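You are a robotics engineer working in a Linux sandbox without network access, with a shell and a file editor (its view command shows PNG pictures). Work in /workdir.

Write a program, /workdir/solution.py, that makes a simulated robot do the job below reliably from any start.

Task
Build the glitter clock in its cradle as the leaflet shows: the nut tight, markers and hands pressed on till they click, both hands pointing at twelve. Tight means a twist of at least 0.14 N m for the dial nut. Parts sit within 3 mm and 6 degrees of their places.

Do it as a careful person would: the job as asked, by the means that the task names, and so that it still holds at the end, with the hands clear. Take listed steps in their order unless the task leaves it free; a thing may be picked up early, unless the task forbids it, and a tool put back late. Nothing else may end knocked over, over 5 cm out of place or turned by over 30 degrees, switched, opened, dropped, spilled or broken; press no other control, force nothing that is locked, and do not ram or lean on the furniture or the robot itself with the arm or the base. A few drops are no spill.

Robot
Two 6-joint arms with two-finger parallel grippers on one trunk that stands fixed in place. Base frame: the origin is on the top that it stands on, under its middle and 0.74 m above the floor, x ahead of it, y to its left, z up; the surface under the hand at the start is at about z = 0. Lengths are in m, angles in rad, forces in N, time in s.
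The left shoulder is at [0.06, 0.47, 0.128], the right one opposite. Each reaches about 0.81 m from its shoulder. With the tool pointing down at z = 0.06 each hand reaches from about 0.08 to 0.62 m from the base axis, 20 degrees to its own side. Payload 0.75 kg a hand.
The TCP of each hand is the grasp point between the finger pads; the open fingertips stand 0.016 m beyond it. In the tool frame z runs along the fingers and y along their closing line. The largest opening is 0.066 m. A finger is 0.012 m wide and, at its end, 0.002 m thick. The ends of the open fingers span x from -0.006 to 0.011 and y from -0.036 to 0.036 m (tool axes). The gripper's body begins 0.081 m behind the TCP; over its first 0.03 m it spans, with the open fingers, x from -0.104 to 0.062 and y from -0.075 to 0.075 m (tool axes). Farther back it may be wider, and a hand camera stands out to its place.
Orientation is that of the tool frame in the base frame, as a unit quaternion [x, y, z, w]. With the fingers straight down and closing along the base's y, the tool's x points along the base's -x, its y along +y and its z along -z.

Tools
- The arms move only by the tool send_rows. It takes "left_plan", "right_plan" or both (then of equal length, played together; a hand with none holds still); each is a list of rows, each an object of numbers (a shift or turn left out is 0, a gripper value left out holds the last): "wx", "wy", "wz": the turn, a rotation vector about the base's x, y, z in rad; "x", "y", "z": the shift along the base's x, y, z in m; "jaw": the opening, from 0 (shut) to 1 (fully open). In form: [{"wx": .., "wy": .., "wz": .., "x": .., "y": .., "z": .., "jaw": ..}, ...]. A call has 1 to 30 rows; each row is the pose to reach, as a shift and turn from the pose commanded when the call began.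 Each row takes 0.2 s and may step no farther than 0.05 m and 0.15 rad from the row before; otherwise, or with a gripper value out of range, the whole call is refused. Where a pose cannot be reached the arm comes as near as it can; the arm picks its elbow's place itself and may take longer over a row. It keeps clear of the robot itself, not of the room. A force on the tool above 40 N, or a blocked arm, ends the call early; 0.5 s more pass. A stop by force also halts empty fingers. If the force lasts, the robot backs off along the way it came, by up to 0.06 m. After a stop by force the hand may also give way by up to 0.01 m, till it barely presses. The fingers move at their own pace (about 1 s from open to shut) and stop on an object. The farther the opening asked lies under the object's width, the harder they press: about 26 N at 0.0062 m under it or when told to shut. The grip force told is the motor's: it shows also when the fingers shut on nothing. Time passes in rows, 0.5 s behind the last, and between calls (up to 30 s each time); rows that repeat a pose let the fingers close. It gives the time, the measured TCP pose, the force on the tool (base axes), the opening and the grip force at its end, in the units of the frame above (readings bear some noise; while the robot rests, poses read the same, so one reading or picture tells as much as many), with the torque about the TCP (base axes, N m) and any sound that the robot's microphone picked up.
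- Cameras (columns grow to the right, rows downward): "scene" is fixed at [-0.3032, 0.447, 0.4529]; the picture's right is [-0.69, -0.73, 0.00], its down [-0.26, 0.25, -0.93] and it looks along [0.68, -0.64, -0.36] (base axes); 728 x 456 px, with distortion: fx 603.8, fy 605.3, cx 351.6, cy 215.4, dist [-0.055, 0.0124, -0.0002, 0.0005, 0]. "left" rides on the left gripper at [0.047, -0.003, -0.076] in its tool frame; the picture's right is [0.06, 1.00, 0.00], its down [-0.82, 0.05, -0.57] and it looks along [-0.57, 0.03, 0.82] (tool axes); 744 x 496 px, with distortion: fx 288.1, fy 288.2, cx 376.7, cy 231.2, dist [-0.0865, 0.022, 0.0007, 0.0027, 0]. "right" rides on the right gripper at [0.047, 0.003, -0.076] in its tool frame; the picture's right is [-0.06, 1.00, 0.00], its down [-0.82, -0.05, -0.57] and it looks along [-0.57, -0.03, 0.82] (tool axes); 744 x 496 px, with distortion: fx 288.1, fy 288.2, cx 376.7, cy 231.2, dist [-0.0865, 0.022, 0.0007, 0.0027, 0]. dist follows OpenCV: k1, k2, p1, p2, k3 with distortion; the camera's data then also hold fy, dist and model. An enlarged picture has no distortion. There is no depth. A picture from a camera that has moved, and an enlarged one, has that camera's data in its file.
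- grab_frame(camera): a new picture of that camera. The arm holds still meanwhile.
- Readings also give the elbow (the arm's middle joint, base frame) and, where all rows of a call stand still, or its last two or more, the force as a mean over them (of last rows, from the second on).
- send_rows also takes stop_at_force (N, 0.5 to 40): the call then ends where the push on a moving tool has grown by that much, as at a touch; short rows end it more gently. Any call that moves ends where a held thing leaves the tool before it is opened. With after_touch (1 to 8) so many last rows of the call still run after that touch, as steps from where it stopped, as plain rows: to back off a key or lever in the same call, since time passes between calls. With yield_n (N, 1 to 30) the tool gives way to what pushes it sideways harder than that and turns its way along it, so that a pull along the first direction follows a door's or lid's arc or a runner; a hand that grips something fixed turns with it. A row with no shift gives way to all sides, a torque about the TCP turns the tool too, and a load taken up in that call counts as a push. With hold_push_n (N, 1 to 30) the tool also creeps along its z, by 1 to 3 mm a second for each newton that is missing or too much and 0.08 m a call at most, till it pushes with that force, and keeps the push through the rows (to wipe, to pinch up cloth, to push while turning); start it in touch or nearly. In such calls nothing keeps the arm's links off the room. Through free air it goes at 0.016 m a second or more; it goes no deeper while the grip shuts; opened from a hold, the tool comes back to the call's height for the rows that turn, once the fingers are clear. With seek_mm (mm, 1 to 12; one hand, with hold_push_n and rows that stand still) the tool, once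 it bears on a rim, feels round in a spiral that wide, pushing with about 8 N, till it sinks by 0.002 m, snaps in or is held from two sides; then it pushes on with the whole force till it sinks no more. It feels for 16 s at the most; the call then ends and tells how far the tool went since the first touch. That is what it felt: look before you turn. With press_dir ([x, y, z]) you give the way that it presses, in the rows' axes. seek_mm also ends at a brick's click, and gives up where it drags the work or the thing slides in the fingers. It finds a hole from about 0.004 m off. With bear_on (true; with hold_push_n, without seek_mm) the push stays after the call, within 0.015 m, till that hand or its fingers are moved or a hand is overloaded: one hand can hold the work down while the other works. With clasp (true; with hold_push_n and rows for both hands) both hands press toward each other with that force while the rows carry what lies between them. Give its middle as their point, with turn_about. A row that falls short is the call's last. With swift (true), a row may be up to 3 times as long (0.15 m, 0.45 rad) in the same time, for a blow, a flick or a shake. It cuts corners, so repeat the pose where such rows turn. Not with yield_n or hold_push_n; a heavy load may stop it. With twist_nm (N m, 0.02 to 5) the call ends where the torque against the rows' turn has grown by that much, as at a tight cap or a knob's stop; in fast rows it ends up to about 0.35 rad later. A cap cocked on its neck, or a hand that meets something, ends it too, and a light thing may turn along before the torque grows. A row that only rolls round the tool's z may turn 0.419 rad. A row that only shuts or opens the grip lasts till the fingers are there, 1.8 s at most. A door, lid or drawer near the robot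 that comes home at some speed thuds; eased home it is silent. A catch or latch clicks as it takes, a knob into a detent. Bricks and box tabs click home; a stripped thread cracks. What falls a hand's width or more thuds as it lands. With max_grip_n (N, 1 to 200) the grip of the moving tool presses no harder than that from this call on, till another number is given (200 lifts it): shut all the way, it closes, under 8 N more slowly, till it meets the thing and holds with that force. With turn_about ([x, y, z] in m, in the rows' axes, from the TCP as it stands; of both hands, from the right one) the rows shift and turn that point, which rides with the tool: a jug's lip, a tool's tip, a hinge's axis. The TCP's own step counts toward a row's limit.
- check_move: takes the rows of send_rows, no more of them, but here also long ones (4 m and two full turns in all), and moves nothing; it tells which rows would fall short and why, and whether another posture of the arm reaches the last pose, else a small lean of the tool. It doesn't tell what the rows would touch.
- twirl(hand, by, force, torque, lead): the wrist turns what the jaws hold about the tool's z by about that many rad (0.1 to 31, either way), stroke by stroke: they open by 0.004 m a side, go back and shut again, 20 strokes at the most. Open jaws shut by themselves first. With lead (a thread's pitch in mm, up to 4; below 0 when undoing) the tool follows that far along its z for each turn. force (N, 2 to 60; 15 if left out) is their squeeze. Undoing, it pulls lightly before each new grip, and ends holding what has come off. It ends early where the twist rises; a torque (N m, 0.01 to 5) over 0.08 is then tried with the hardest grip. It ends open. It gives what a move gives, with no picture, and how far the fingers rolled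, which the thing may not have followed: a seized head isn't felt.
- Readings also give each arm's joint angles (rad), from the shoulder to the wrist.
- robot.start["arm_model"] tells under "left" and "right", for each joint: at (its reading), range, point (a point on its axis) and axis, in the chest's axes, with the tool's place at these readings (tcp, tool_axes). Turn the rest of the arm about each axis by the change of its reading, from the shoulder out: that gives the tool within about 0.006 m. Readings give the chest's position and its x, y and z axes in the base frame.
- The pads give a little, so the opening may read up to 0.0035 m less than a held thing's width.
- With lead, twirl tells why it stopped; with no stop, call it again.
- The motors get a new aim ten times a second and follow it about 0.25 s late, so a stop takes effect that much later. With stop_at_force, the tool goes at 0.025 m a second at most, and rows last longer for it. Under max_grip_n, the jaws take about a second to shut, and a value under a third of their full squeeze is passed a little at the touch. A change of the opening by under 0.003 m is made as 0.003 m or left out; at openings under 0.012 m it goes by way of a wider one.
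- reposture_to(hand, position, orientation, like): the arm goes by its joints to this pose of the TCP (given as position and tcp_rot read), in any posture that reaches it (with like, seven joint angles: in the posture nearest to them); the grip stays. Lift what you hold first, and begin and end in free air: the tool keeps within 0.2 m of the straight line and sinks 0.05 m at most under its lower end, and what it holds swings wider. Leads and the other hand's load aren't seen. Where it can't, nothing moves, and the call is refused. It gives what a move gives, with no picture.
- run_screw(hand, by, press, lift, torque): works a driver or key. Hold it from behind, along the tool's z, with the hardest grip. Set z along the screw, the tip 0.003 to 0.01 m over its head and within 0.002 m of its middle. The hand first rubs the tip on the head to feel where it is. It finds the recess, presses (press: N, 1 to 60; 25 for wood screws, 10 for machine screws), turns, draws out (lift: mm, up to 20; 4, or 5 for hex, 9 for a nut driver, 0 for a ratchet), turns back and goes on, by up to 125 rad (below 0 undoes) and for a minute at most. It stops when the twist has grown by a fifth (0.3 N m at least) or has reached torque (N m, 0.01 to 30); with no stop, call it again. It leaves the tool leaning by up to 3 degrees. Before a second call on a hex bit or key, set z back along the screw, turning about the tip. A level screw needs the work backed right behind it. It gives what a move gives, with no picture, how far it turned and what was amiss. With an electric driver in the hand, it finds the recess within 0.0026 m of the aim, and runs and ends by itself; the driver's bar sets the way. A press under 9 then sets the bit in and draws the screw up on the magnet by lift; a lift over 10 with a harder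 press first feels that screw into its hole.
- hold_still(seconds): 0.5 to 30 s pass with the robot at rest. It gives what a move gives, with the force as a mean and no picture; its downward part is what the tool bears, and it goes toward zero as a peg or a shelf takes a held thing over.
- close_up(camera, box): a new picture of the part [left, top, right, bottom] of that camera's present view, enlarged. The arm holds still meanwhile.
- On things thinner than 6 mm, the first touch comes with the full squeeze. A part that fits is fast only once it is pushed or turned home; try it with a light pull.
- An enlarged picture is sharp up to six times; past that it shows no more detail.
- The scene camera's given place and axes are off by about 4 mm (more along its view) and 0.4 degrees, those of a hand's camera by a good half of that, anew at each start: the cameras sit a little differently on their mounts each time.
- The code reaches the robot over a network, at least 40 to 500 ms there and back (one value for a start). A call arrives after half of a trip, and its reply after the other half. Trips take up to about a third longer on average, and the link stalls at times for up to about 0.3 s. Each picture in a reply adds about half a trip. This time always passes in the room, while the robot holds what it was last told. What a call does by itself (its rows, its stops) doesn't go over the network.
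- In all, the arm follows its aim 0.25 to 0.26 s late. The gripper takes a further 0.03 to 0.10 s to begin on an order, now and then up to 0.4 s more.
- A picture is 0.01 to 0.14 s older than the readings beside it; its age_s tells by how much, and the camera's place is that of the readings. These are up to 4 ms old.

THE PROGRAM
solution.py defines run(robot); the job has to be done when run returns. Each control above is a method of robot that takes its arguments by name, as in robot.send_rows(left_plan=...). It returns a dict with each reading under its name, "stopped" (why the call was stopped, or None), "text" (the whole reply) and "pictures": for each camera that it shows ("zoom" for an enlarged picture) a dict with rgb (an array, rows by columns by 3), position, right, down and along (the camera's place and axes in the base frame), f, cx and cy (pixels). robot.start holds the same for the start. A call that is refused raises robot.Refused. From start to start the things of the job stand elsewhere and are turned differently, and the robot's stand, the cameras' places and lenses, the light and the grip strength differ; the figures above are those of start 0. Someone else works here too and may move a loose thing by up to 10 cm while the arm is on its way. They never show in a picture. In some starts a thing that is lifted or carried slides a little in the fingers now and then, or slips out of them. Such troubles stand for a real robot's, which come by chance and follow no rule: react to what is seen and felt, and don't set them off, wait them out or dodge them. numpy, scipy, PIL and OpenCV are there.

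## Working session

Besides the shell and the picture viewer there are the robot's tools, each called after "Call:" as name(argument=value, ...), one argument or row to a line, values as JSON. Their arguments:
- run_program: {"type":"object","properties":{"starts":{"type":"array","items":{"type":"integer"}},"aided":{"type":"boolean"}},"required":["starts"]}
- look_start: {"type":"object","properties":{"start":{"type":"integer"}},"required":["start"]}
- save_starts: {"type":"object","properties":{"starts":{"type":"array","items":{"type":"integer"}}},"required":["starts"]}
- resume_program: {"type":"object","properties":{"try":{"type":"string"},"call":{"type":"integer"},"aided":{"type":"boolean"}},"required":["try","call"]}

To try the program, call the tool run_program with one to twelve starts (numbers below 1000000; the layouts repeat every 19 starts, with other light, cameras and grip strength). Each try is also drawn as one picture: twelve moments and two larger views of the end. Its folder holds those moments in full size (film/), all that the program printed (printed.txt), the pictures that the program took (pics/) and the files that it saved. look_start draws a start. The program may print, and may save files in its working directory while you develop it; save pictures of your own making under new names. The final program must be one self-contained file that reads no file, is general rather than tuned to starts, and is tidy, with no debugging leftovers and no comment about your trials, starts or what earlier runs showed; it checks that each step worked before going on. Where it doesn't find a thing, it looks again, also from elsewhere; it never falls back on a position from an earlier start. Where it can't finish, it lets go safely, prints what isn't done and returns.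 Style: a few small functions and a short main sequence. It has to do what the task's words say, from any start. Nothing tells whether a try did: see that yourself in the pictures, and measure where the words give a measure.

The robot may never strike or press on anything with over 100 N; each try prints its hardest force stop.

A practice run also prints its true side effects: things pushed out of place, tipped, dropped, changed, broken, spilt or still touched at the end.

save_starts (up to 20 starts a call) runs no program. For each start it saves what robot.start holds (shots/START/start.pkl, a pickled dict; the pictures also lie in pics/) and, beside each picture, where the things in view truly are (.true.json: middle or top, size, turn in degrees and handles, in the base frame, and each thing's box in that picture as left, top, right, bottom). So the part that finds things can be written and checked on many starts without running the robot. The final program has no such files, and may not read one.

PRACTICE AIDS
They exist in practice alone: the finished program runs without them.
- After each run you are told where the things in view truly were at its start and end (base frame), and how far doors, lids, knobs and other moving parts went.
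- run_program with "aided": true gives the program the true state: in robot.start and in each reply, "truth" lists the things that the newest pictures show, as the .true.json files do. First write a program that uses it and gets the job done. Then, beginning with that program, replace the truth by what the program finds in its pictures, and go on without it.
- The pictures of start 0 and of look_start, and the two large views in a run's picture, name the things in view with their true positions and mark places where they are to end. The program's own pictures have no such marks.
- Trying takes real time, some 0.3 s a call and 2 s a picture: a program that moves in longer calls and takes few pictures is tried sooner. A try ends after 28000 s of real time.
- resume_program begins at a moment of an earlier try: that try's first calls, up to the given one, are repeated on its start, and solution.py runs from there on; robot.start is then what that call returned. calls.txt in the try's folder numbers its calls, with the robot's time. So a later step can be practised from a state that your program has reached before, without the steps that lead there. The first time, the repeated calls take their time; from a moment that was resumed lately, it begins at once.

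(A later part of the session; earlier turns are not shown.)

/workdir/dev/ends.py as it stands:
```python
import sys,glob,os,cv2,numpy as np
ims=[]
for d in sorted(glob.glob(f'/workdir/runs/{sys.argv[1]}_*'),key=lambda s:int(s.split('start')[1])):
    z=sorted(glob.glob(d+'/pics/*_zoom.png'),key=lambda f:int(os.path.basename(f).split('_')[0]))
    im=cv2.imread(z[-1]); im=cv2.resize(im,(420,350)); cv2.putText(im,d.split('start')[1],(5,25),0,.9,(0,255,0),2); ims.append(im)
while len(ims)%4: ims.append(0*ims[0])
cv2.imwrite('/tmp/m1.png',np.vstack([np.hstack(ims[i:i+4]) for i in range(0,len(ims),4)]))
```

Call:
run_program(
  starts=[84,85,86,87,88,89,90,91,92,93,94,95],
)

```text
start 84: the program ran to its end; ended at 2064 s after 1107 calls; force stops 0; side effects: none; picture: runs/074_start84/film.png
truly, at the start (base frame, m): clock cradle middle [0.401, -0.193, 0.021], turned -159.0 degrees; clock movement middle [0.25, -0.206, 0.024], turned -105.0 degrees; glitter clock dial middle [0.351, -0.457, 0.05], turned -106.0 degrees; dial nut middle [0.422, -0.066, 0.005], turned 115.0 degrees; small hour marker middle [0.17, -0.03, 0.007], turned 93.0 degrees; small hour marker middle [0.308, 0.034, 0.012], turned -90.0 degrees; large hour marker middle [0.308, 0.079, 0.012], turned -90.0 degrees; small hour marker middle [0.353, 0.034, 0.012], turned -90.0 degrees; small hour marker middle [0.263, -0.011, 0.012], turned -90.0 degrees; large hour marker middle [0.24, -0.098, 0.008], turned -94.0 degrees; small hour marker middle [0.244, -0.267, 0.007], turned -19.0 degrees; small hour marker middle [0.308, -0.011, 0.012], turned -90.0 degrees; large hour marker middle [0.44, -0.011, 0.008], turned 125.0 degrees; small hour marker middle [0.517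, 0.076, 0.007], turned 153.0 degrees; small hour marker middle [0.38, -0.063, 0.007], turned 43.0 degrees; large hour marker middle [0.15, 0.056, 0.008], turned 51.0 degrees
truly, at the end (base frame, m): clock cradle middle [0.399, -0.193, 0.021], turned -158.0 degrees; clock movement middle [0.4, -0.198, 0.053], turned -158.0 degrees; glitter clock dial middle [0.399, -0.193, 0.047], turned -158.0 degrees; dial nut middle [0.399, -0.193, 0.056], turned 116.0 degrees; small hour marker middle [0.358, -0.245, 0.055], turned -97.0 degrees; small hour marker middle [0.44, -0.141, 0.055], turned 106.0 degrees; large hour marker middle [0.46, -0.169, 0.055], turned -76.0 degrees; small hour marker middle [0.464, -0.203, 0.055], turned 44.0 degrees; small hour marker middle [0.333, -0.184, 0.055], turned -137.0 degrees; large hour marker middle [0.423, -0.255, 0.055], turned -29.0 degrees; small hour marker middle [0.389, -0.258, 0.055], turned 133.0 degrees; small hour marker middle [0.347, -0.152, 0.055], turned -142.0 degrees; large hour marker middle [0.374, -0.132, 0.055], turned 29.0 degrees; small hour marker middle [0.45, -0.234, 0.055], turned -47.0 degrees; small hour marker middle [0.408, -0.128, 0.055], turned 146.0 degrees; large hour marker middle [0.337, -0.218, 0.055], turned 42.0 degrees
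Trouble with the movement: the movement cannot be made out

start 85: the program ran to its end; ended at 1765 s after 984 calls; force stops 0; side effects: none; picture: runs/074_start85/film.png
truly, at the start (base frame, m): clock cradle middle [0.406, -0.217, 0.021], turned 64.0 degrees; clock movement middle [0.24, -0.389, 0.024], turned 173.0 degrees; glitter clock dial middle [0.388, -0.481, 0.05], turned -83.0 degrees; dial nut middle [0.455, -0.046, 0.005], turned 125.0 degrees; small hour marker middle [0.263, 0.078, 0.012], turned -90.0 degrees; small hour marker middle [0.308, 0.033, 0.012], turned -90.0 degrees; large hour marker middle [0.308, 0.078, 0.012], turned -90.0 degrees; small hour marker middle [0.353, 0.033, 0.012], turned -90.0 degrees; small hour marker middle [0.263, -0.012, 0.012], turned -90.0 degrees; large hour marker middle [0.308, -0.057, 0.012], turned -90.0 degrees; small hour marker middle [0.284, -0.188, 0.007], turned 105.0 degrees; small hour marker middle [0.308, -0.012, 0.012], turned -90.0 degrees; large hour marker middle [0.353, -0.012, 0.012], turned -90.0 degrees; small hour marker middle [0.41, 0.08, 0.007], turned 122.0 degrees; small hour marker middle [0.353, -0.057, 0.012], turned -90.0 degrees; large hour marker middle [0.263, 0.033, 0.012], turned -90.0 degrees
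truly, at the end (base frame, m): clock cradle middle [0.402, -0.221, 0.021], turned 63.0 degrees; clock movement middle [0.398, -0.219, 0.053], turned 63.0 degrees; glitter clock dial middle [0.402, -0.221, 0.047], turned 63.0 degrees; dial nut middle [0.402, -0.221, 0.056], turned 22.0 degrees; small hour marker middle [0.347, -0.257, 0.055], turned 98.0 degrees; small hour marker middle [0.438, -0.276, 0.055], turned -141.0 degrees; large hour marker middle [0.372, -0.279, 0.055], turned -58.0 degrees; small hour marker middle [0.405, -0.287, 0.055], turned -166.0 degrees; small hour marker middle [0.399, -0.155, 0.055], turned 122.0 degrees; large hour marker middle [0.343, -0.191, 0.055], turned -176.0 degrees; small hour marker middle [0.366, -0.165, 0.055], turned 85.0 degrees; small hour marker middle [0.458, -0.185, 0.055], turned -93.0 degrees; large hour marker middle [0.461, -0.251, 0.055], turned -87.0 degrees; small hour marker middle [0.336, -0.224, 0.055], turned -46.0 degrees; small hour marker middle [0.468, -0.217, 0.055], turned -103.0 degrees; large hour marker middle [0.432, -0.162, 0.055], turned 113.0 degrees
Trouble with the marker at 11: the small marker is no longer where it was

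start 86: the program ran to its end; ended at 1880 s after 1013 calls; force stops 0; side effects: none; picture: runs/074_start86/film.png
truly, at the start (base frame, m): clock cradle middle [0.334, -0.226, 0.021], turned -78.0 degrees; clock movement middle [0.13, -0.27, 0.024], turned 152.0 degrees; glitter clock dial middle [0.293, -0.423, 0.05], turned -95.0 degrees; dial nut middle [0.37, -0.059, 0.005], turned 30.0 degrees; small hour marker middle [0.163, 0.079, 0.012], turned -90.0 degrees; small hour marker middle [0.208, 0.034, 0.012], turned -90.0 degrees; large hour marker middle [0.208, 0.079, 0.012], turned -90.0 degrees; small hour marker middle [0.331, 0.081, 0.007], turned 171.0 degrees; small hour marker middle [0.163, -0.011, 0.012], turned -90.0 degrees; large hour marker middle [0.208, -0.056, 0.012], turned -90.0 degrees; small hour marker middle [0.209, -0.17, 0.007], turned -72.0 degrees; small hour marker middle [0.208, -0.011, 0.012], turned -90.0 degrees; large hour marker middle [0.309, -0.048, 0.008], turned -48.0 degrees; small hour marker middle [0.253, 0.079, 0.012], turned -90.0 degrees; small hour marker middle [0.219, -0.118, 0.007], turned 111.0 degrees; large hour marker middle [0.103, 0.041, 0.008], turned 109.0 degrees
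truly, at the end (base frame, m): clock cradle middle [0.333, -0.228, 0.021], turned -79.0 degrees; clock movement middle [0.338, -0.228, 0.053], turned -79.0 degrees; glitter clock dial middle [0.333, -0.229, 0.047], turned -79.0 degrees; dial nut middle [0.333, -0.229, 0.056], turned 91.0 degrees; small hour marker middle [0.355, -0.166, 0.055], turned 115.0 degrees; small hour marker middle [0.271, -0.207, 0.055], turned -139.0 degrees; large hour marker middle [0.321, -0.164, 0.055], turned -169.0 degrees; small hour marker middle [0.383, -0.185, 0.055], turned -39.0 degrees; small hour marker middle [0.283, -0.272, 0.055], turned 23.0 degrees; large hour marker middle [0.346, -0.293, 0.055], turned -98.0 degrees; small hour marker middle [0.396, -0.25, 0.055], turned 160.0 degrees; small hour marker middle [0.312, -0.291, 0.055], turned -56.0 degrees; large hour marker middle [0.398, -0.216, 0.055], turned -71.0 degrees; small hour marker middle [0.29, -0.179, 0.055], turned -103.0 degrees; small hour marker middle [0.376, -0.278, 0.055], turned 131.0 degrees; large hour marker middle [0.268, -0.241, 0.055], turned -177.0 degrees
Trouble with the marker at 1: the fingers did not get hold of the lying small marker

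start 87: the program ran to its end; ended at 1793 s after 984 calls; force stops 0; side effects: none; picture: runs/074_start87/film.png
truly, at the start (base frame, m): clock cradle middle [0.368, -0.194, 0.021], turned -90.0 degrees; clock movement middle [0.207, -0.298, 0.024], turned 171.0 degrees; glitter clock dial middle [0.389, -0.427, 0.05], turned -95.0 degrees; dial nut middle [0.419, -0.083, 0.005], turned -99.0 degrees; small hour marker middle [0.131, 0.056, 0.007], turned -178.0 degrees; small hour marker middle [0.308, 0.033, 0.012], turned -90.0 degrees; large hour marker middle [0.308, 0.078, 0.012], turned -90.0 degrees; small hour marker middle [0.353, 0.033, 0.012], turned -90.0 degrees; small hour marker middle [0.151, -0.015, 0.007], turned 36.0 degrees; large hour marker middle [0.308, -0.057, 0.012], turned -90.0 degrees; small hour marker middle [0.127, -0.145, 0.007], turned -74.0 degrees; small hour marker middle [0.293, -0.036, 0.015], turned 40.0 degrees; large hour marker middle [0.399, 0.011, 0.008], turned -82.0 degrees; small hour marker middle [0.353, 0.078, 0.012], turned -90.0 degrees; small hour marker middle [0.353, -0.057, 0.012], turned -90.0 degrees; large hour marker middle [0.101, -0.042, 0.008], turned 153.0 degrees
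truly, at the end (base frame, m): clock cradle middle [0.368, -0.193, 0.021], turned -90.0 degrees; clock movement middle [0.373, -0.193, 0.053], turned -90.0 degrees; glitter clock dial middle [0.368, -0.193, 0.047], turned -91.0 degrees; dial nut middle [0.368, -0.193, 0.056], turned -89.0 degrees; small hour marker middle [0.311, -0.225, 0.055], turned 28.0 degrees; small hour marker middle [0.336, -0.135, 0.055], turned 103.0 degrees; large hour marker middle [0.369, -0.127, 0.055], turned -176.0 degrees; small hour marker middle [0.402, -0.136, 0.055], turned 109.0 degrees; small hour marker middle [0.4, -0.251, 0.055], turned 56.0 degrees; large hour marker middle [0.367, -0.259, 0.055], turned -123.0 degrees; small hour marker middle [0.425, -0.227, 0.055], turned 152.0 degrees; small hour marker middle [0.334, -0.25, 0.055], turned 37.0 degrees; large hour marker middle [0.302, -0.192, 0.055], turned -108.0 degrees; small hour marker middle [0.426, -0.161, 0.055], turned 137.0 degrees; small hour marker middle [0.312, -0.159, 0.055], turned 161.0 degrees; large hour marker middle [0.434, -0.194, 0.055], turned -11.0 degrees
Trouble with the marker at 4: the fingers did not get hold of the lying small marker

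start 88: the program ran to its end; ended at 1829 s after 951 calls; force stops 0; side effects: none; picture: runs/074_start88/film.png
truly, at the start (base frame, m): clock cradle middle [0.396, -0.348, 0.021], turned -127.0 degrees; clock movement middle [0.22, -0.295, 0.024], turned 81.0 degrees; glitter clock dial middle [0.296, -0.554, 0.05], turned -103.0 degrees; dial nut middle [0.467, -0.178, 0.005], turned 59.0 degrees; small hour marker middle [0.081, -0.098, 0.007], turned 46.0 degrees; small hour marker middle [0.308, -0.066, 0.012], turned -90.0 degrees; large hour marker middle [0.308, -0.021, 0.012], turned -90.0 degrees; small hour marker middle [0.353, -0.066, 0.012], turned -90.0 degrees; small hour marker middle [0.194, -0.181, 0.007], turned -83.0 degrees; large hour marker middle [0.308, -0.156, 0.012], turned -90.0 degrees; small hour marker middle [0.118, -0.218, 0.007], turned 91.0 degrees; small hour marker middle [0.308, -0.111, 0.012], turned -90.0 degrees; large hour marker middle [0.353, -0.111, 0.012], turned -90.0 degrees; small hour marker middle [0.353, -0.021, 0.012], turned -90.0 degrees; small hour marker middle [0.414, -0.213, 0.007], turned -129.0 degrees; large hour marker middle [0.263, -0.066, 0.012], turned -90.0 degrees
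truly, at the end (base frame, m): clock cradle middle [0.394, -0.348, 0.021], turned -128.0 degrees; clock movement middle [0.398, -0.351, 0.053], turned -128.0 degrees; glitter clock dial middle [0.394, -0.348, 0.047], turned -128.0 degrees; dial nut middle [0.394, -0.348, 0.056], turned -128.0 degrees; small hour marker middle [0.385, -0.413, 0.055], turned 95.0 degrees; small hour marker middle [0.369, -0.287, 0.055], turned 175.0 degrees; large hour marker middle [0.434, -0.296, 0.055], turned 126.0 degrees; small hour marker middle [0.403, -0.283, 0.055], turned 149.0 degrees; small hour marker middle [0.333, -0.373, 0.055], turned 67.0 degrees; large hour marker middle [0.446, -0.388, 0.055], turned -93.0 degrees; small hour marker middle [0.419, -0.409, 0.055], turned 142.0 degrees; small hour marker middle [0.328, -0.339, 0.055], turned -147.0 degrees; large hour marker middle [0.353, -0.4, 0.055], turned 141.0 degrees; small hour marker middle [0.455, -0.323, 0.055], turned -138.0 degrees; small hour marker middle [0.459, -0.357, 0.055], turned 120.0 degrees; large hour marker middle [0.342, -0.307, 0.055], turned 112.0 degrees
Trouble with the minute hand: the minute hand is no longer where it was

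start 89: the program ran to its end; ended at 2489 s after 1196 calls; force stops 0; side effects: none; picture: runs/074_start89/film.png
truly, at the start (base frame, m): clock cradle middle [0.268, -0.194, 0.021], turned -90.0 degrees; clock movement middle [0.115, -0.241, 0.024], turned 35.0 degrees; glitter clock dial middle [0.247, -0.398, 0.05], turned -92.0 degrees; dial nut middle [0.371, -0.069, 0.005], turned -77.0 degrees; small hour marker middle [0.128, 0.049, 0.012], turned -90.0 degrees; small hour marker middle [0.172, 0.004, 0.012], turned -90.0 degrees; large hour marker middle [0.173, 0.049, 0.012], turned -90.0 degrees; small hour marker middle [0.217, 0.003, 0.012], turned -90.0 degrees; small hour marker middle [0.127, -0.041, 0.012], turned -90.0 degrees; large hour marker middle [0.172, -0.086, 0.012], turned -90.0 degrees; small hour marker middle [0.127, -0.086, 0.012], turned -90.0 degrees; small hour marker middle [0.172, -0.041, 0.012], turned -90.0 degrees; large hour marker middle [0.217, -0.042, 0.012], turned -90.0 degrees; small hour marker middle [0.315, 0.067, 0.007], turned -75.0 degrees; small hour marker middle [0.316, -0.068, 0.007], turned -91.0 degrees; large hour marker middle [0.127, 0.004, 0.012], turned -90.0 degrees
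truly, at the end (base frame, m): clock cradle middle [0.265, -0.196, 0.021], turned -92.0 degrees; clock movement middle [0.27, -0.196, 0.053], turned -93.0 degrees; glitter clock dial middle [0.265, -0.196, 0.047], turned -93.0 degrees; dial nut middle [0.265, -0.196, 0.056], turned -47.0 degrees; small hour marker middle [0.235, -0.137, 0.055], turned -85.0 degrees; small hour marker middle [0.206, -0.226, 0.055], turned 149.0 degrees; large hour marker middle [0.269, -0.13, 0.055], turned 132.0 degrees; small hour marker middle [0.21, -0.16, 0.055], turned 159.0 degrees; small hour marker middle [0.295, -0.255, 0.055], turned -170.0 degrees; large hour marker middle [0.331, -0.2, 0.055], turned -61.0 degrees; small hour marker middle [0.32, -0.232, 0.055], turned 22.0 degrees; small hour marker middle [0.229, -0.251, 0.055], turned -69.0 degrees; large hour marker middle [0.261, -0.262, 0.055], turned -114.0 degrees; small hour marker middle [0.301, -0.141, 0.055], turned 149.0 degrees; small hour marker middle [0.392, 0.264, 0.007], turned 156.0 degrees; large hour marker middle [0.199, -0.192, 0.055], turned -100.0 degrees
Trouble with the marker at 10: the small marker has slipped out of the fingers
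Trouble with the marker at 11: no small marker is to be seen
Trouble with the marker at 11: no small marker is to be seen
Trouble with the marker at 11: no small marker is to be seen
Trouble with the marker at 11: no small marker is to be seen
Trouble with the marker at 11: no small marker is to be seen
Trouble with the marker at 11: no small marker is to be seen
Trouble with the marker at 11: no small marker is to be seen
Trouble with the marker at 11: no small marker is to be seen
Trouble with the marker at 11: no small marker is to be seen
Not done: the marker at 11, the hour hand, the minute hand

start 90: the program ran to its end; ended at 1874 s after 969 calls; force stops 0; side effects: none; picture: runs/074_start90/film.png
truly, at the start (base frame, m): clock cradle middle [0.405, -0.228, 0.021], turned 170.0 degrees; clock movement middle [0.155, -0.202, 0.024], turned 121.0 degrees; glitter clock dial middle [0.39, -0.436, 0.05], turned -84.0 degrees; dial nut middle [0.44, -0.068, 0.005], turned 3.0 degrees; small hour marker middle [0.084, 0.03, 0.007], turned -158.0 degrees; small hour marker middle [0.308, 0.034, 0.012], turned -90.0 degrees; large hour marker middle [0.308, 0.079, 0.012], turned -90.0 degrees; small hour marker middle [0.353, 0.034, 0.012], turned -90.0 degrees; small hour marker middle [0.203, -0.049, 0.007], turned 22.0 degrees; large hour marker middle [0.28, -0.145, 0.008], turned 138.0 degrees; small hour marker middle [0.281, -0.225, 0.007], turned -55.0 degrees; small hour marker middle [0.308, -0.011, 0.012], turned -90.0 degrees; large hour marker middle [0.45, -0.12, 0.008], turned 88.0 degrees; small hour marker middle [0.436, 0.071, 0.007], turned -154.0 degrees; small hour marker middle [0.353, -0.056, 0.012], turned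 -90.0 degrees; large hour marker middle [0.263, 0.034, 0.012], turned -90.0 degrees
truly, at the end (base frame, m): clock cradle middle [0.403, -0.229, 0.021], turned 170.0 degrees; clock movement middle [0.401, -0.234, 0.053], turned 170.0 degrees; glitter clock dial middle [0.402, -0.229, 0.047], turned 170.0 degrees; dial nut middle [0.402, -0.229, 0.056], turned -19.0 degrees; small hour marker middle [0.351, -0.186, 0.055], turned 0.0 degrees; small hour marker middle [0.379, -0.167, 0.055], turned 164.0 degrees; large hour marker middle [0.467, -0.24, 0.055], turned -66.0 degrees; small hour marker middle [0.453, -0.271, 0.055], turned -141.0 degrees; small hour marker middle [0.34, -0.251, 0.055], turned -15.0 degrees; large hour marker middle [0.391, -0.294, 0.055], turned 26.0 degrees; small hour marker middle [0.36, -0.279, 0.055], turned 33.0 degrees; small hour marker middle [0.444, -0.178, 0.055], turned 87.0 degrees; large hour marker middle [0.413, -0.164, 0.055], turned -93.0 degrees; small hour marker middle [0.425, -0.291, 0.055], turned -177.0 degrees; small hour marker middle [0.464, -0.206, 0.055], turned -69.0 degrees; large hour marker middle [0.337, -0.217, 0.055], turned 155.0 degrees

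start 91: the program ran to its end; ended at 2725 s after 1194 calls; force stops 0; side effects: none; picture: runs/074_start91/film.png
truly, at the start (base frame, m): clock cradle middle [0.364, -0.244, 0.021], turned -17.0 degrees; clock movement middle [0.215, -0.194, 0.024], turned -63.0 degrees; glitter clock dial middle [0.329, -0.451, 0.05], turned -108.0 degrees; dial nut middle [0.488, -0.137, 0.005], turned 138.0 degrees; small hour marker middle [0.095, 0.108, 0.007], turned -140.0 degrees; small hour marker middle [0.327, 0.024, 0.015], turned -89.0 degrees; large hour marker middle [0.308, 0.079, 0.012], turned -90.0 degrees; small hour marker middle [0.391, 0.043, 0.007], turned 84.0 degrees; large hour marker middle [0.308, -0.056, 0.012], turned -90.0 degrees; small hour marker middle [0.209, -0.052, 0.007], turned -55.0 degrees; small hour marker middle [0.308, -0.011, 0.012], turned -90.0 degrees; large hour marker middle [0.428, -0.094, 0.008], turned -180.0 degrees; small hour marker middle [0.353, 0.079, 0.012], turned -90.0 degrees; small hour marker middle [0.363, -0.086, 0.007], turned 43.0 degrees; large hour marker middle [0.11, -0.005, 0.008], turned 117.0 degrees; hour hand middle [0.481, -0.055, 0.004], turned 134.0 degrees
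truly, at the end (base frame, m): clock cradle middle [0.359, -0.25, 0.021], turned -18.0 degrees; clock movement middle [0.36, -0.246, 0.053], turned -18.0 degrees; glitter clock dial middle [0.358, -0.25, 0.047], turned -19.0 degrees; dial nut middle [0.359, -0.25, 0.056], turned -89.0 degrees; small hour marker middle [0.402, -0.3, 0.055], turned 69.0 degrees; small hour marker middle [0.294, -0.263, 0.055], turned 15.0 degrees; large hour marker middle [0.296, -0.229, 0.055], turned -106.0 degrees; small hour marker middle [0.309, -0.294, 0.055], turned -109.0 degrees; small hour marker middle [0.345, -0.186, 0.055], turned -113.0 degrees; large hour marker middle [0.421, -0.272, 0.055], turned -20.0 degrees; small hour marker middle [0.408, -0.207, 0.055], turned 167.0 degrees; small hour marker middle [0.423, -0.238, 0.055], turned 11.0 degrees; large hour marker middle [0.337, -0.313, 0.055], turned -153.0 degrees; small hour marker middle [0.371, -0.315, 0.055], turned -4.0 degrees; small hour marker middle [0.315, -0.201, 0.055], turned -5.0 degrees; large hour marker middle [0.38, -0.188, 0.055], turned -4.0 degrees
Trouble with the movement: the movement has slipped out of the fingers
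Trouble with the marker at 11: no small marker is to be seen

start 92: the program ran to its end; ended at 2276 s after 1163 calls; force stops 0; side effects: none; picture: runs/074_start92/film.png
truly, at the start (base frame, m): clock cradle middle [0.325, -0.262, 0.021], turned -55.0 degrees; clock movement middle [0.175, -0.306, 0.024], turned -94.0 degrees; glitter clock dial middle [0.266, -0.469, 0.05], turned -107.0 degrees; dial nut middle [0.365, -0.014, 0.005], turned -66.0 degrees; small hour marker middle [0.213, 0.079, 0.012], turned -90.0 degrees; small hour marker middle [0.283, 0.04, 0.015], turned 113.0 degrees; large hour marker middle [0.258, 0.079, 0.012], turned -90.0 degrees; small hour marker middle [0.448, 0.062, 0.007], turned -133.0 degrees; small hour marker middle [0.319, -0.122, 0.007], turned -125.0 degrees; large hour marker middle [0.14, -0.217, 0.008], turned -11.0 degrees; small hour marker middle [0.166, -0.182, 0.007], turned 165.0 degrees; small hour marker middle [0.258, -0.011, 0.012], turned -90.0 degrees; large hour marker middle [0.303, -0.011, 0.012], turned -90.0 degrees; small hour marker middle [0.303, 0.079, 0.012], turned -90.0 degrees; small hour marker middle [0.303, -0.056, 0.012], turned -90.0 degrees; large hour marker middle [0.116, 0.047, 0.008], turned 117.0 degrees
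truly, at the end (base frame, m): clock cradle middle [0.248, -0.289, 0.021], turned -51.0 degrees; clock movement middle [0.252, -0.286, 0.053], turned -51.0 degrees; glitter clock dial middle [0.248, -0.29, 0.047], turned -51.0 degrees; dial nut middle [0.248, -0.289, 0.056], turned 17.0 degrees; small hour marker middle [0.183, -0.3, 0.055], turned -144.0 degrees; small hour marker middle [0.186, -0.266, 0.055], turned 26.0 degrees; large hour marker middle [0.196, -0.331, 0.055], turned -137.0 degrees; small hour marker middle [0.272, -0.228, 0.055], turned -51.0 degrees; small hour marker middle [0.309, -0.314, 0.055], turned 163.0 degrees; large hour marker middle [0.299, -0.248, 0.055], turned 86.0 degrees; small hour marker middle [0.313, -0.28, 0.055], turned -163.0 degrees; small hour marker middle [0.258, -0.355, 0.055], turned -116.0 degrees; large hour marker middle [0.289, -0.341, 0.055], turned -129.0 degrees; small hour marker middle [0.238, -0.224, 0.055], turned -119.0 degrees; small hour marker middle [0.224, -0.351, 0.055], turned -98.0 degrees; large hour marker middle [0.207, -0.238, 0.055], turned 64.0 degrees
Trouble with the movement: the movement has slipped out of the fingers
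Trouble with the movement: the cradle is no longer where it was

start 93: the program ran to its end; ended at 2196 s after 1068 calls; force stops 0; side effects: none; picture: runs/074_start93/film.png
truly, at the start (base frame, m): clock cradle middle [0.363, -0.255, 0.021], turned 81.0 degrees; clock movement middle [0.197, -0.252, 0.024], turned 146.0 degrees; glitter clock dial middle [0.386, -0.477, 0.05], turned -117.0 degrees; dial nut middle [0.475, -0.161, 0.005], turned -117.0 degrees; small hour marker middle [0.173, -0.012, 0.007], turned -72.0 degrees; small hour marker middle [0.308, 0.034, 0.012], turned -90.0 degrees; large hour marker middle [0.308, 0.079, 0.012], turned -90.0 degrees; small hour marker middle [0.353, 0.034, 0.012], turned -90.0 degrees; small hour marker middle [0.186, -0.068, 0.007], turned 7.0 degrees; large hour marker middle [0.229, -0.151, 0.008], turned -138.0 degrees; small hour marker middle [0.15, -0.091, 0.007], turned -77.0 degrees; small hour marker middle [0.308, -0.011, 0.012], turned -90.0 degrees; large hour marker middle [0.465, -0.113, 0.008], turned -33.0 degrees; small hour marker middle [0.485, 0.053, 0.007], turned -37.0 degrees; small hour marker middle [0.364, -0.148, 0.007], turned -111.0 degrees; large hour marker middle [0.263, 0.034, 0.012], turned -90.0 degrees
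truly, at the end (base frame, m): clock cradle middle [0.36, -0.256, 0.021], turned 80.0 degrees; clock movement middle [0.355, -0.255, 0.053], turned 80.0 degrees; glitter clock dial middle [0.36, -0.256, 0.047], turned 79.0 degrees; dial nut middle [0.36, -0.256, 0.056], turned 64.0 degrees; small hour marker middle [0.403, -0.206, 0.055], turned -68.0 degrees; small hour marker middle [0.381, -0.319, 0.055], turned -35.0 degrees; large hour marker middle [0.347, -0.321, 0.055], turned -143.0 degrees; small hour marker middle [0.317, -0.306, 0.055], turned -83.0 degrees; small hour marker middle [0.338, -0.194, 0.055], turned 84.0 degrees; large hour marker middle [0.295, -0.244, 0.055], turned -177.0 degrees; small hour marker middle [0.31, -0.213, 0.055], turned 12.0 degrees; small hour marker middle [0.41, -0.299, 0.055], turned -160.0 degrees; large hour marker middle [0.372, -0.191, 0.055], turned -130.0 degrees; small hour marker middle [0.297, -0.278, 0.055], turned 56.0 degrees; small hour marker middle [0.422, -0.235, 0.055], turned 148.0 degrees; large hour marker middle [0.425, -0.269, 0.055], turned -62.0 degrees
Trouble with the marker at 5: the fingers did not get hold of the lying small marker

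start 94: the program ran to its end; ended at 2154 s after 1102 calls; force stops 0; side effects: none; picture: runs/074_start94/film.png
truly, at the start (base frame, m): clock cradle middle [0.39, -0.257, 0.021], turned -74.0 degrees; clock movement middle [0.156, -0.353, 0.024], turned 97.0 degrees; glitter clock dial middle [0.431, -0.447, 0.05], turned -81.0 degrees; dial nut middle [0.467, -0.129, 0.005], turned -136.0 degrees; small hour marker middle [0.104, -0.009, 0.007], turned 64.0 degrees; small hour marker middle [0.308, 0.034, 0.012], turned -90.0 degrees; large hour marker middle [0.308, 0.079, 0.012], turned -90.0 degrees; small hour marker middle [0.353, 0.034, 0.012], turned -90.0 degrees; small hour marker middle [0.194, 0.032, 0.007], turned -151.0 degrees; large hour marker middle [0.308, -0.056, 0.012], turned -90.0 degrees; small hour marker middle [0.295, -0.133, 0.007], turned -96.0 degrees; small hour marker middle [0.308, -0.011, 0.012], turned -90.0 degrees; large hour marker middle [0.353, -0.011, 0.012], turned -90.0 degrees; small hour marker middle [0.416, 0.054, 0.007], turned -25.0 degrees; small hour marker middle [0.441, -0.063, 0.007], turned 144.0 degrees; large hour marker middle [0.152, -0.064, 0.008], turned 35.0 degrees
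truly, at the end (base frame, m): clock cradle middle [0.388, -0.259, 0.021], turned -75.0 degrees; clock movement middle [0.393, -0.258, 0.053], turned -75.0 degrees; glitter clock dial middle [0.387, -0.259, 0.047], turned -75.0 degrees; dial nut middle [0.388, -0.259, 0.056], turned 100.0 degrees; small hour marker middle [0.434, -0.306, 0.055], turned 65.0 degrees; small hour marker middle [0.324, -0.242, 0.055], turned 121.0 degrees; large hour marker middle [0.371, -0.195, 0.055], turned -172.0 degrees; small hour marker middle [0.341, -0.212, 0.055], turned 179.0 degrees; small hour marker middle [0.37, -0.323, 0.055], turned -44.0 degrees; large hour marker middle [0.404, -0.323, 0.055], turned -143.0 degrees; small hour marker middle [0.451, -0.276, 0.055], turned -132.0 degrees; small hour marker middle [0.341, -0.306, 0.055], turned 180.0 degrees; large hour marker middle [0.324, -0.276, 0.055], turned -89.0 degrees; small hour marker middle [0.434, -0.213, 0.055], turned 102.0 degrees; small hour marker middle [0.405, -0.196, 0.055], turned 23.0 degrees; large hour marker middle [0.451, -0.242, 0.055], turned 43.0 degrees

start 95: the program ran to its end; ended at 2432 s after 1087 calls; force stops 0; side effects: none; picture: runs/074_start95/film.png
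truly, at the start (base frame, m): clock cradle middle [0.404, -0.241, 0.021], turned -178.0 degrees; clock movement middle [0.113, -0.256, 0.024], turned -76.0 degrees; glitter clock dial middle [0.408, -0.454, 0.05], turned -84.0 degrees; dial nut middle [0.437, -0.04, 0.005], turned -122.0 degrees; small hour marker middle [0.192, 0.111, 0.007], turned 105.0 degrees; small hour marker middle [0.308, 0.033, 0.012], turned -90.0 degrees; large hour marker middle [0.308, 0.078, 0.012], turned -90.0 degrees; small hour marker middle [0.353, 0.033, 0.012], turned -90.0 degrees; small hour marker middle [0.263, -0.012, 0.012], turned -90.0 degrees; large hour marker middle [0.308, -0.057, 0.012], turned -90.0 degrees; small hour marker middle [0.236, -0.134, 0.007], turned 20.0 degrees; small hour marker middle [0.308, -0.012, 0.012], turned -90.0 degrees; large hour marker middle [0.317, -0.142, 0.008], turned 90.0 degrees; small hour marker middle [0.482, 0.024, 0.007], turned -17.0 degrees; small hour marker middle [0.278, -0.198, 0.007], turned -131.0 degrees; large hour marker middle [0.113, -0.051, 0.008], turned 40.0 degrees
truly, at the end (base frame, m): clock cradle middle [0.406, -0.238, 0.021], turned -178.0 degrees; clock movement middle [0.407, -0.242, 0.053], turned -178.0 degrees; glitter clock dial middle [0.406, -0.237, 0.047], turned -178.0 degrees; dial nut middle [0.406, -0.237, 0.056], turned 112.0 degrees; small hour marker middle [0.462, -0.202, 0.055], turned -132.0 degrees; small hour marker middle [0.437, -0.179, 0.055], turned 123.0 degrees; large hour marker middle [0.472, -0.235, 0.055], turned -30.0 degrees; small hour marker middle [0.465, -0.268, 0.055], turned -113.0 degrees; small hour marker middle [0.348, -0.206, 0.055], turned 137.0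 degrees; large hour marker middle [0.404, -0.171, 0.055], turned 108.0 degrees; small hour marker middle [0.35, -0.272, 0.055], turned -30.0 degrees; small hour marker middle [0.372, -0.181, 0.055], turned -157.0 degrees; large hour marker middle [0.408, -0.303, 0.055], turned -130.0 degrees; small hour marker middle [0.441, -0.293, 0.055], turned -87.0 degrees; small hour marker middle [0.375, -0.295, 0.055], turned 76.0 degrees; large hour marker middle [0.34, -0.239, 0.055], turned -30.0 degrees
```

```bash
cd /workdir/dev; python3 ends.py 074; ls /workdir/runs | tail -15; wc -l src/*
```

```text
073_start53
073_start54
073_start57
074_start84
074_start85
074_start86
074_start87
074_start88
074_start89
074_start90
074_start91
074_start92
074_start93
074_start94
074_start95
      0 src/__pycache__
    111 src/a_geom.py
    378 src/b_vision.py
    275 src/c_arm.py
    165 src/d_scene.py
     98 src/e_survey.py
    280 src/f_parts.py
    379 src/g_skills.py
    283 src/h_job.py
   1969 totalwc: src/__pycache__: Is a directory
```

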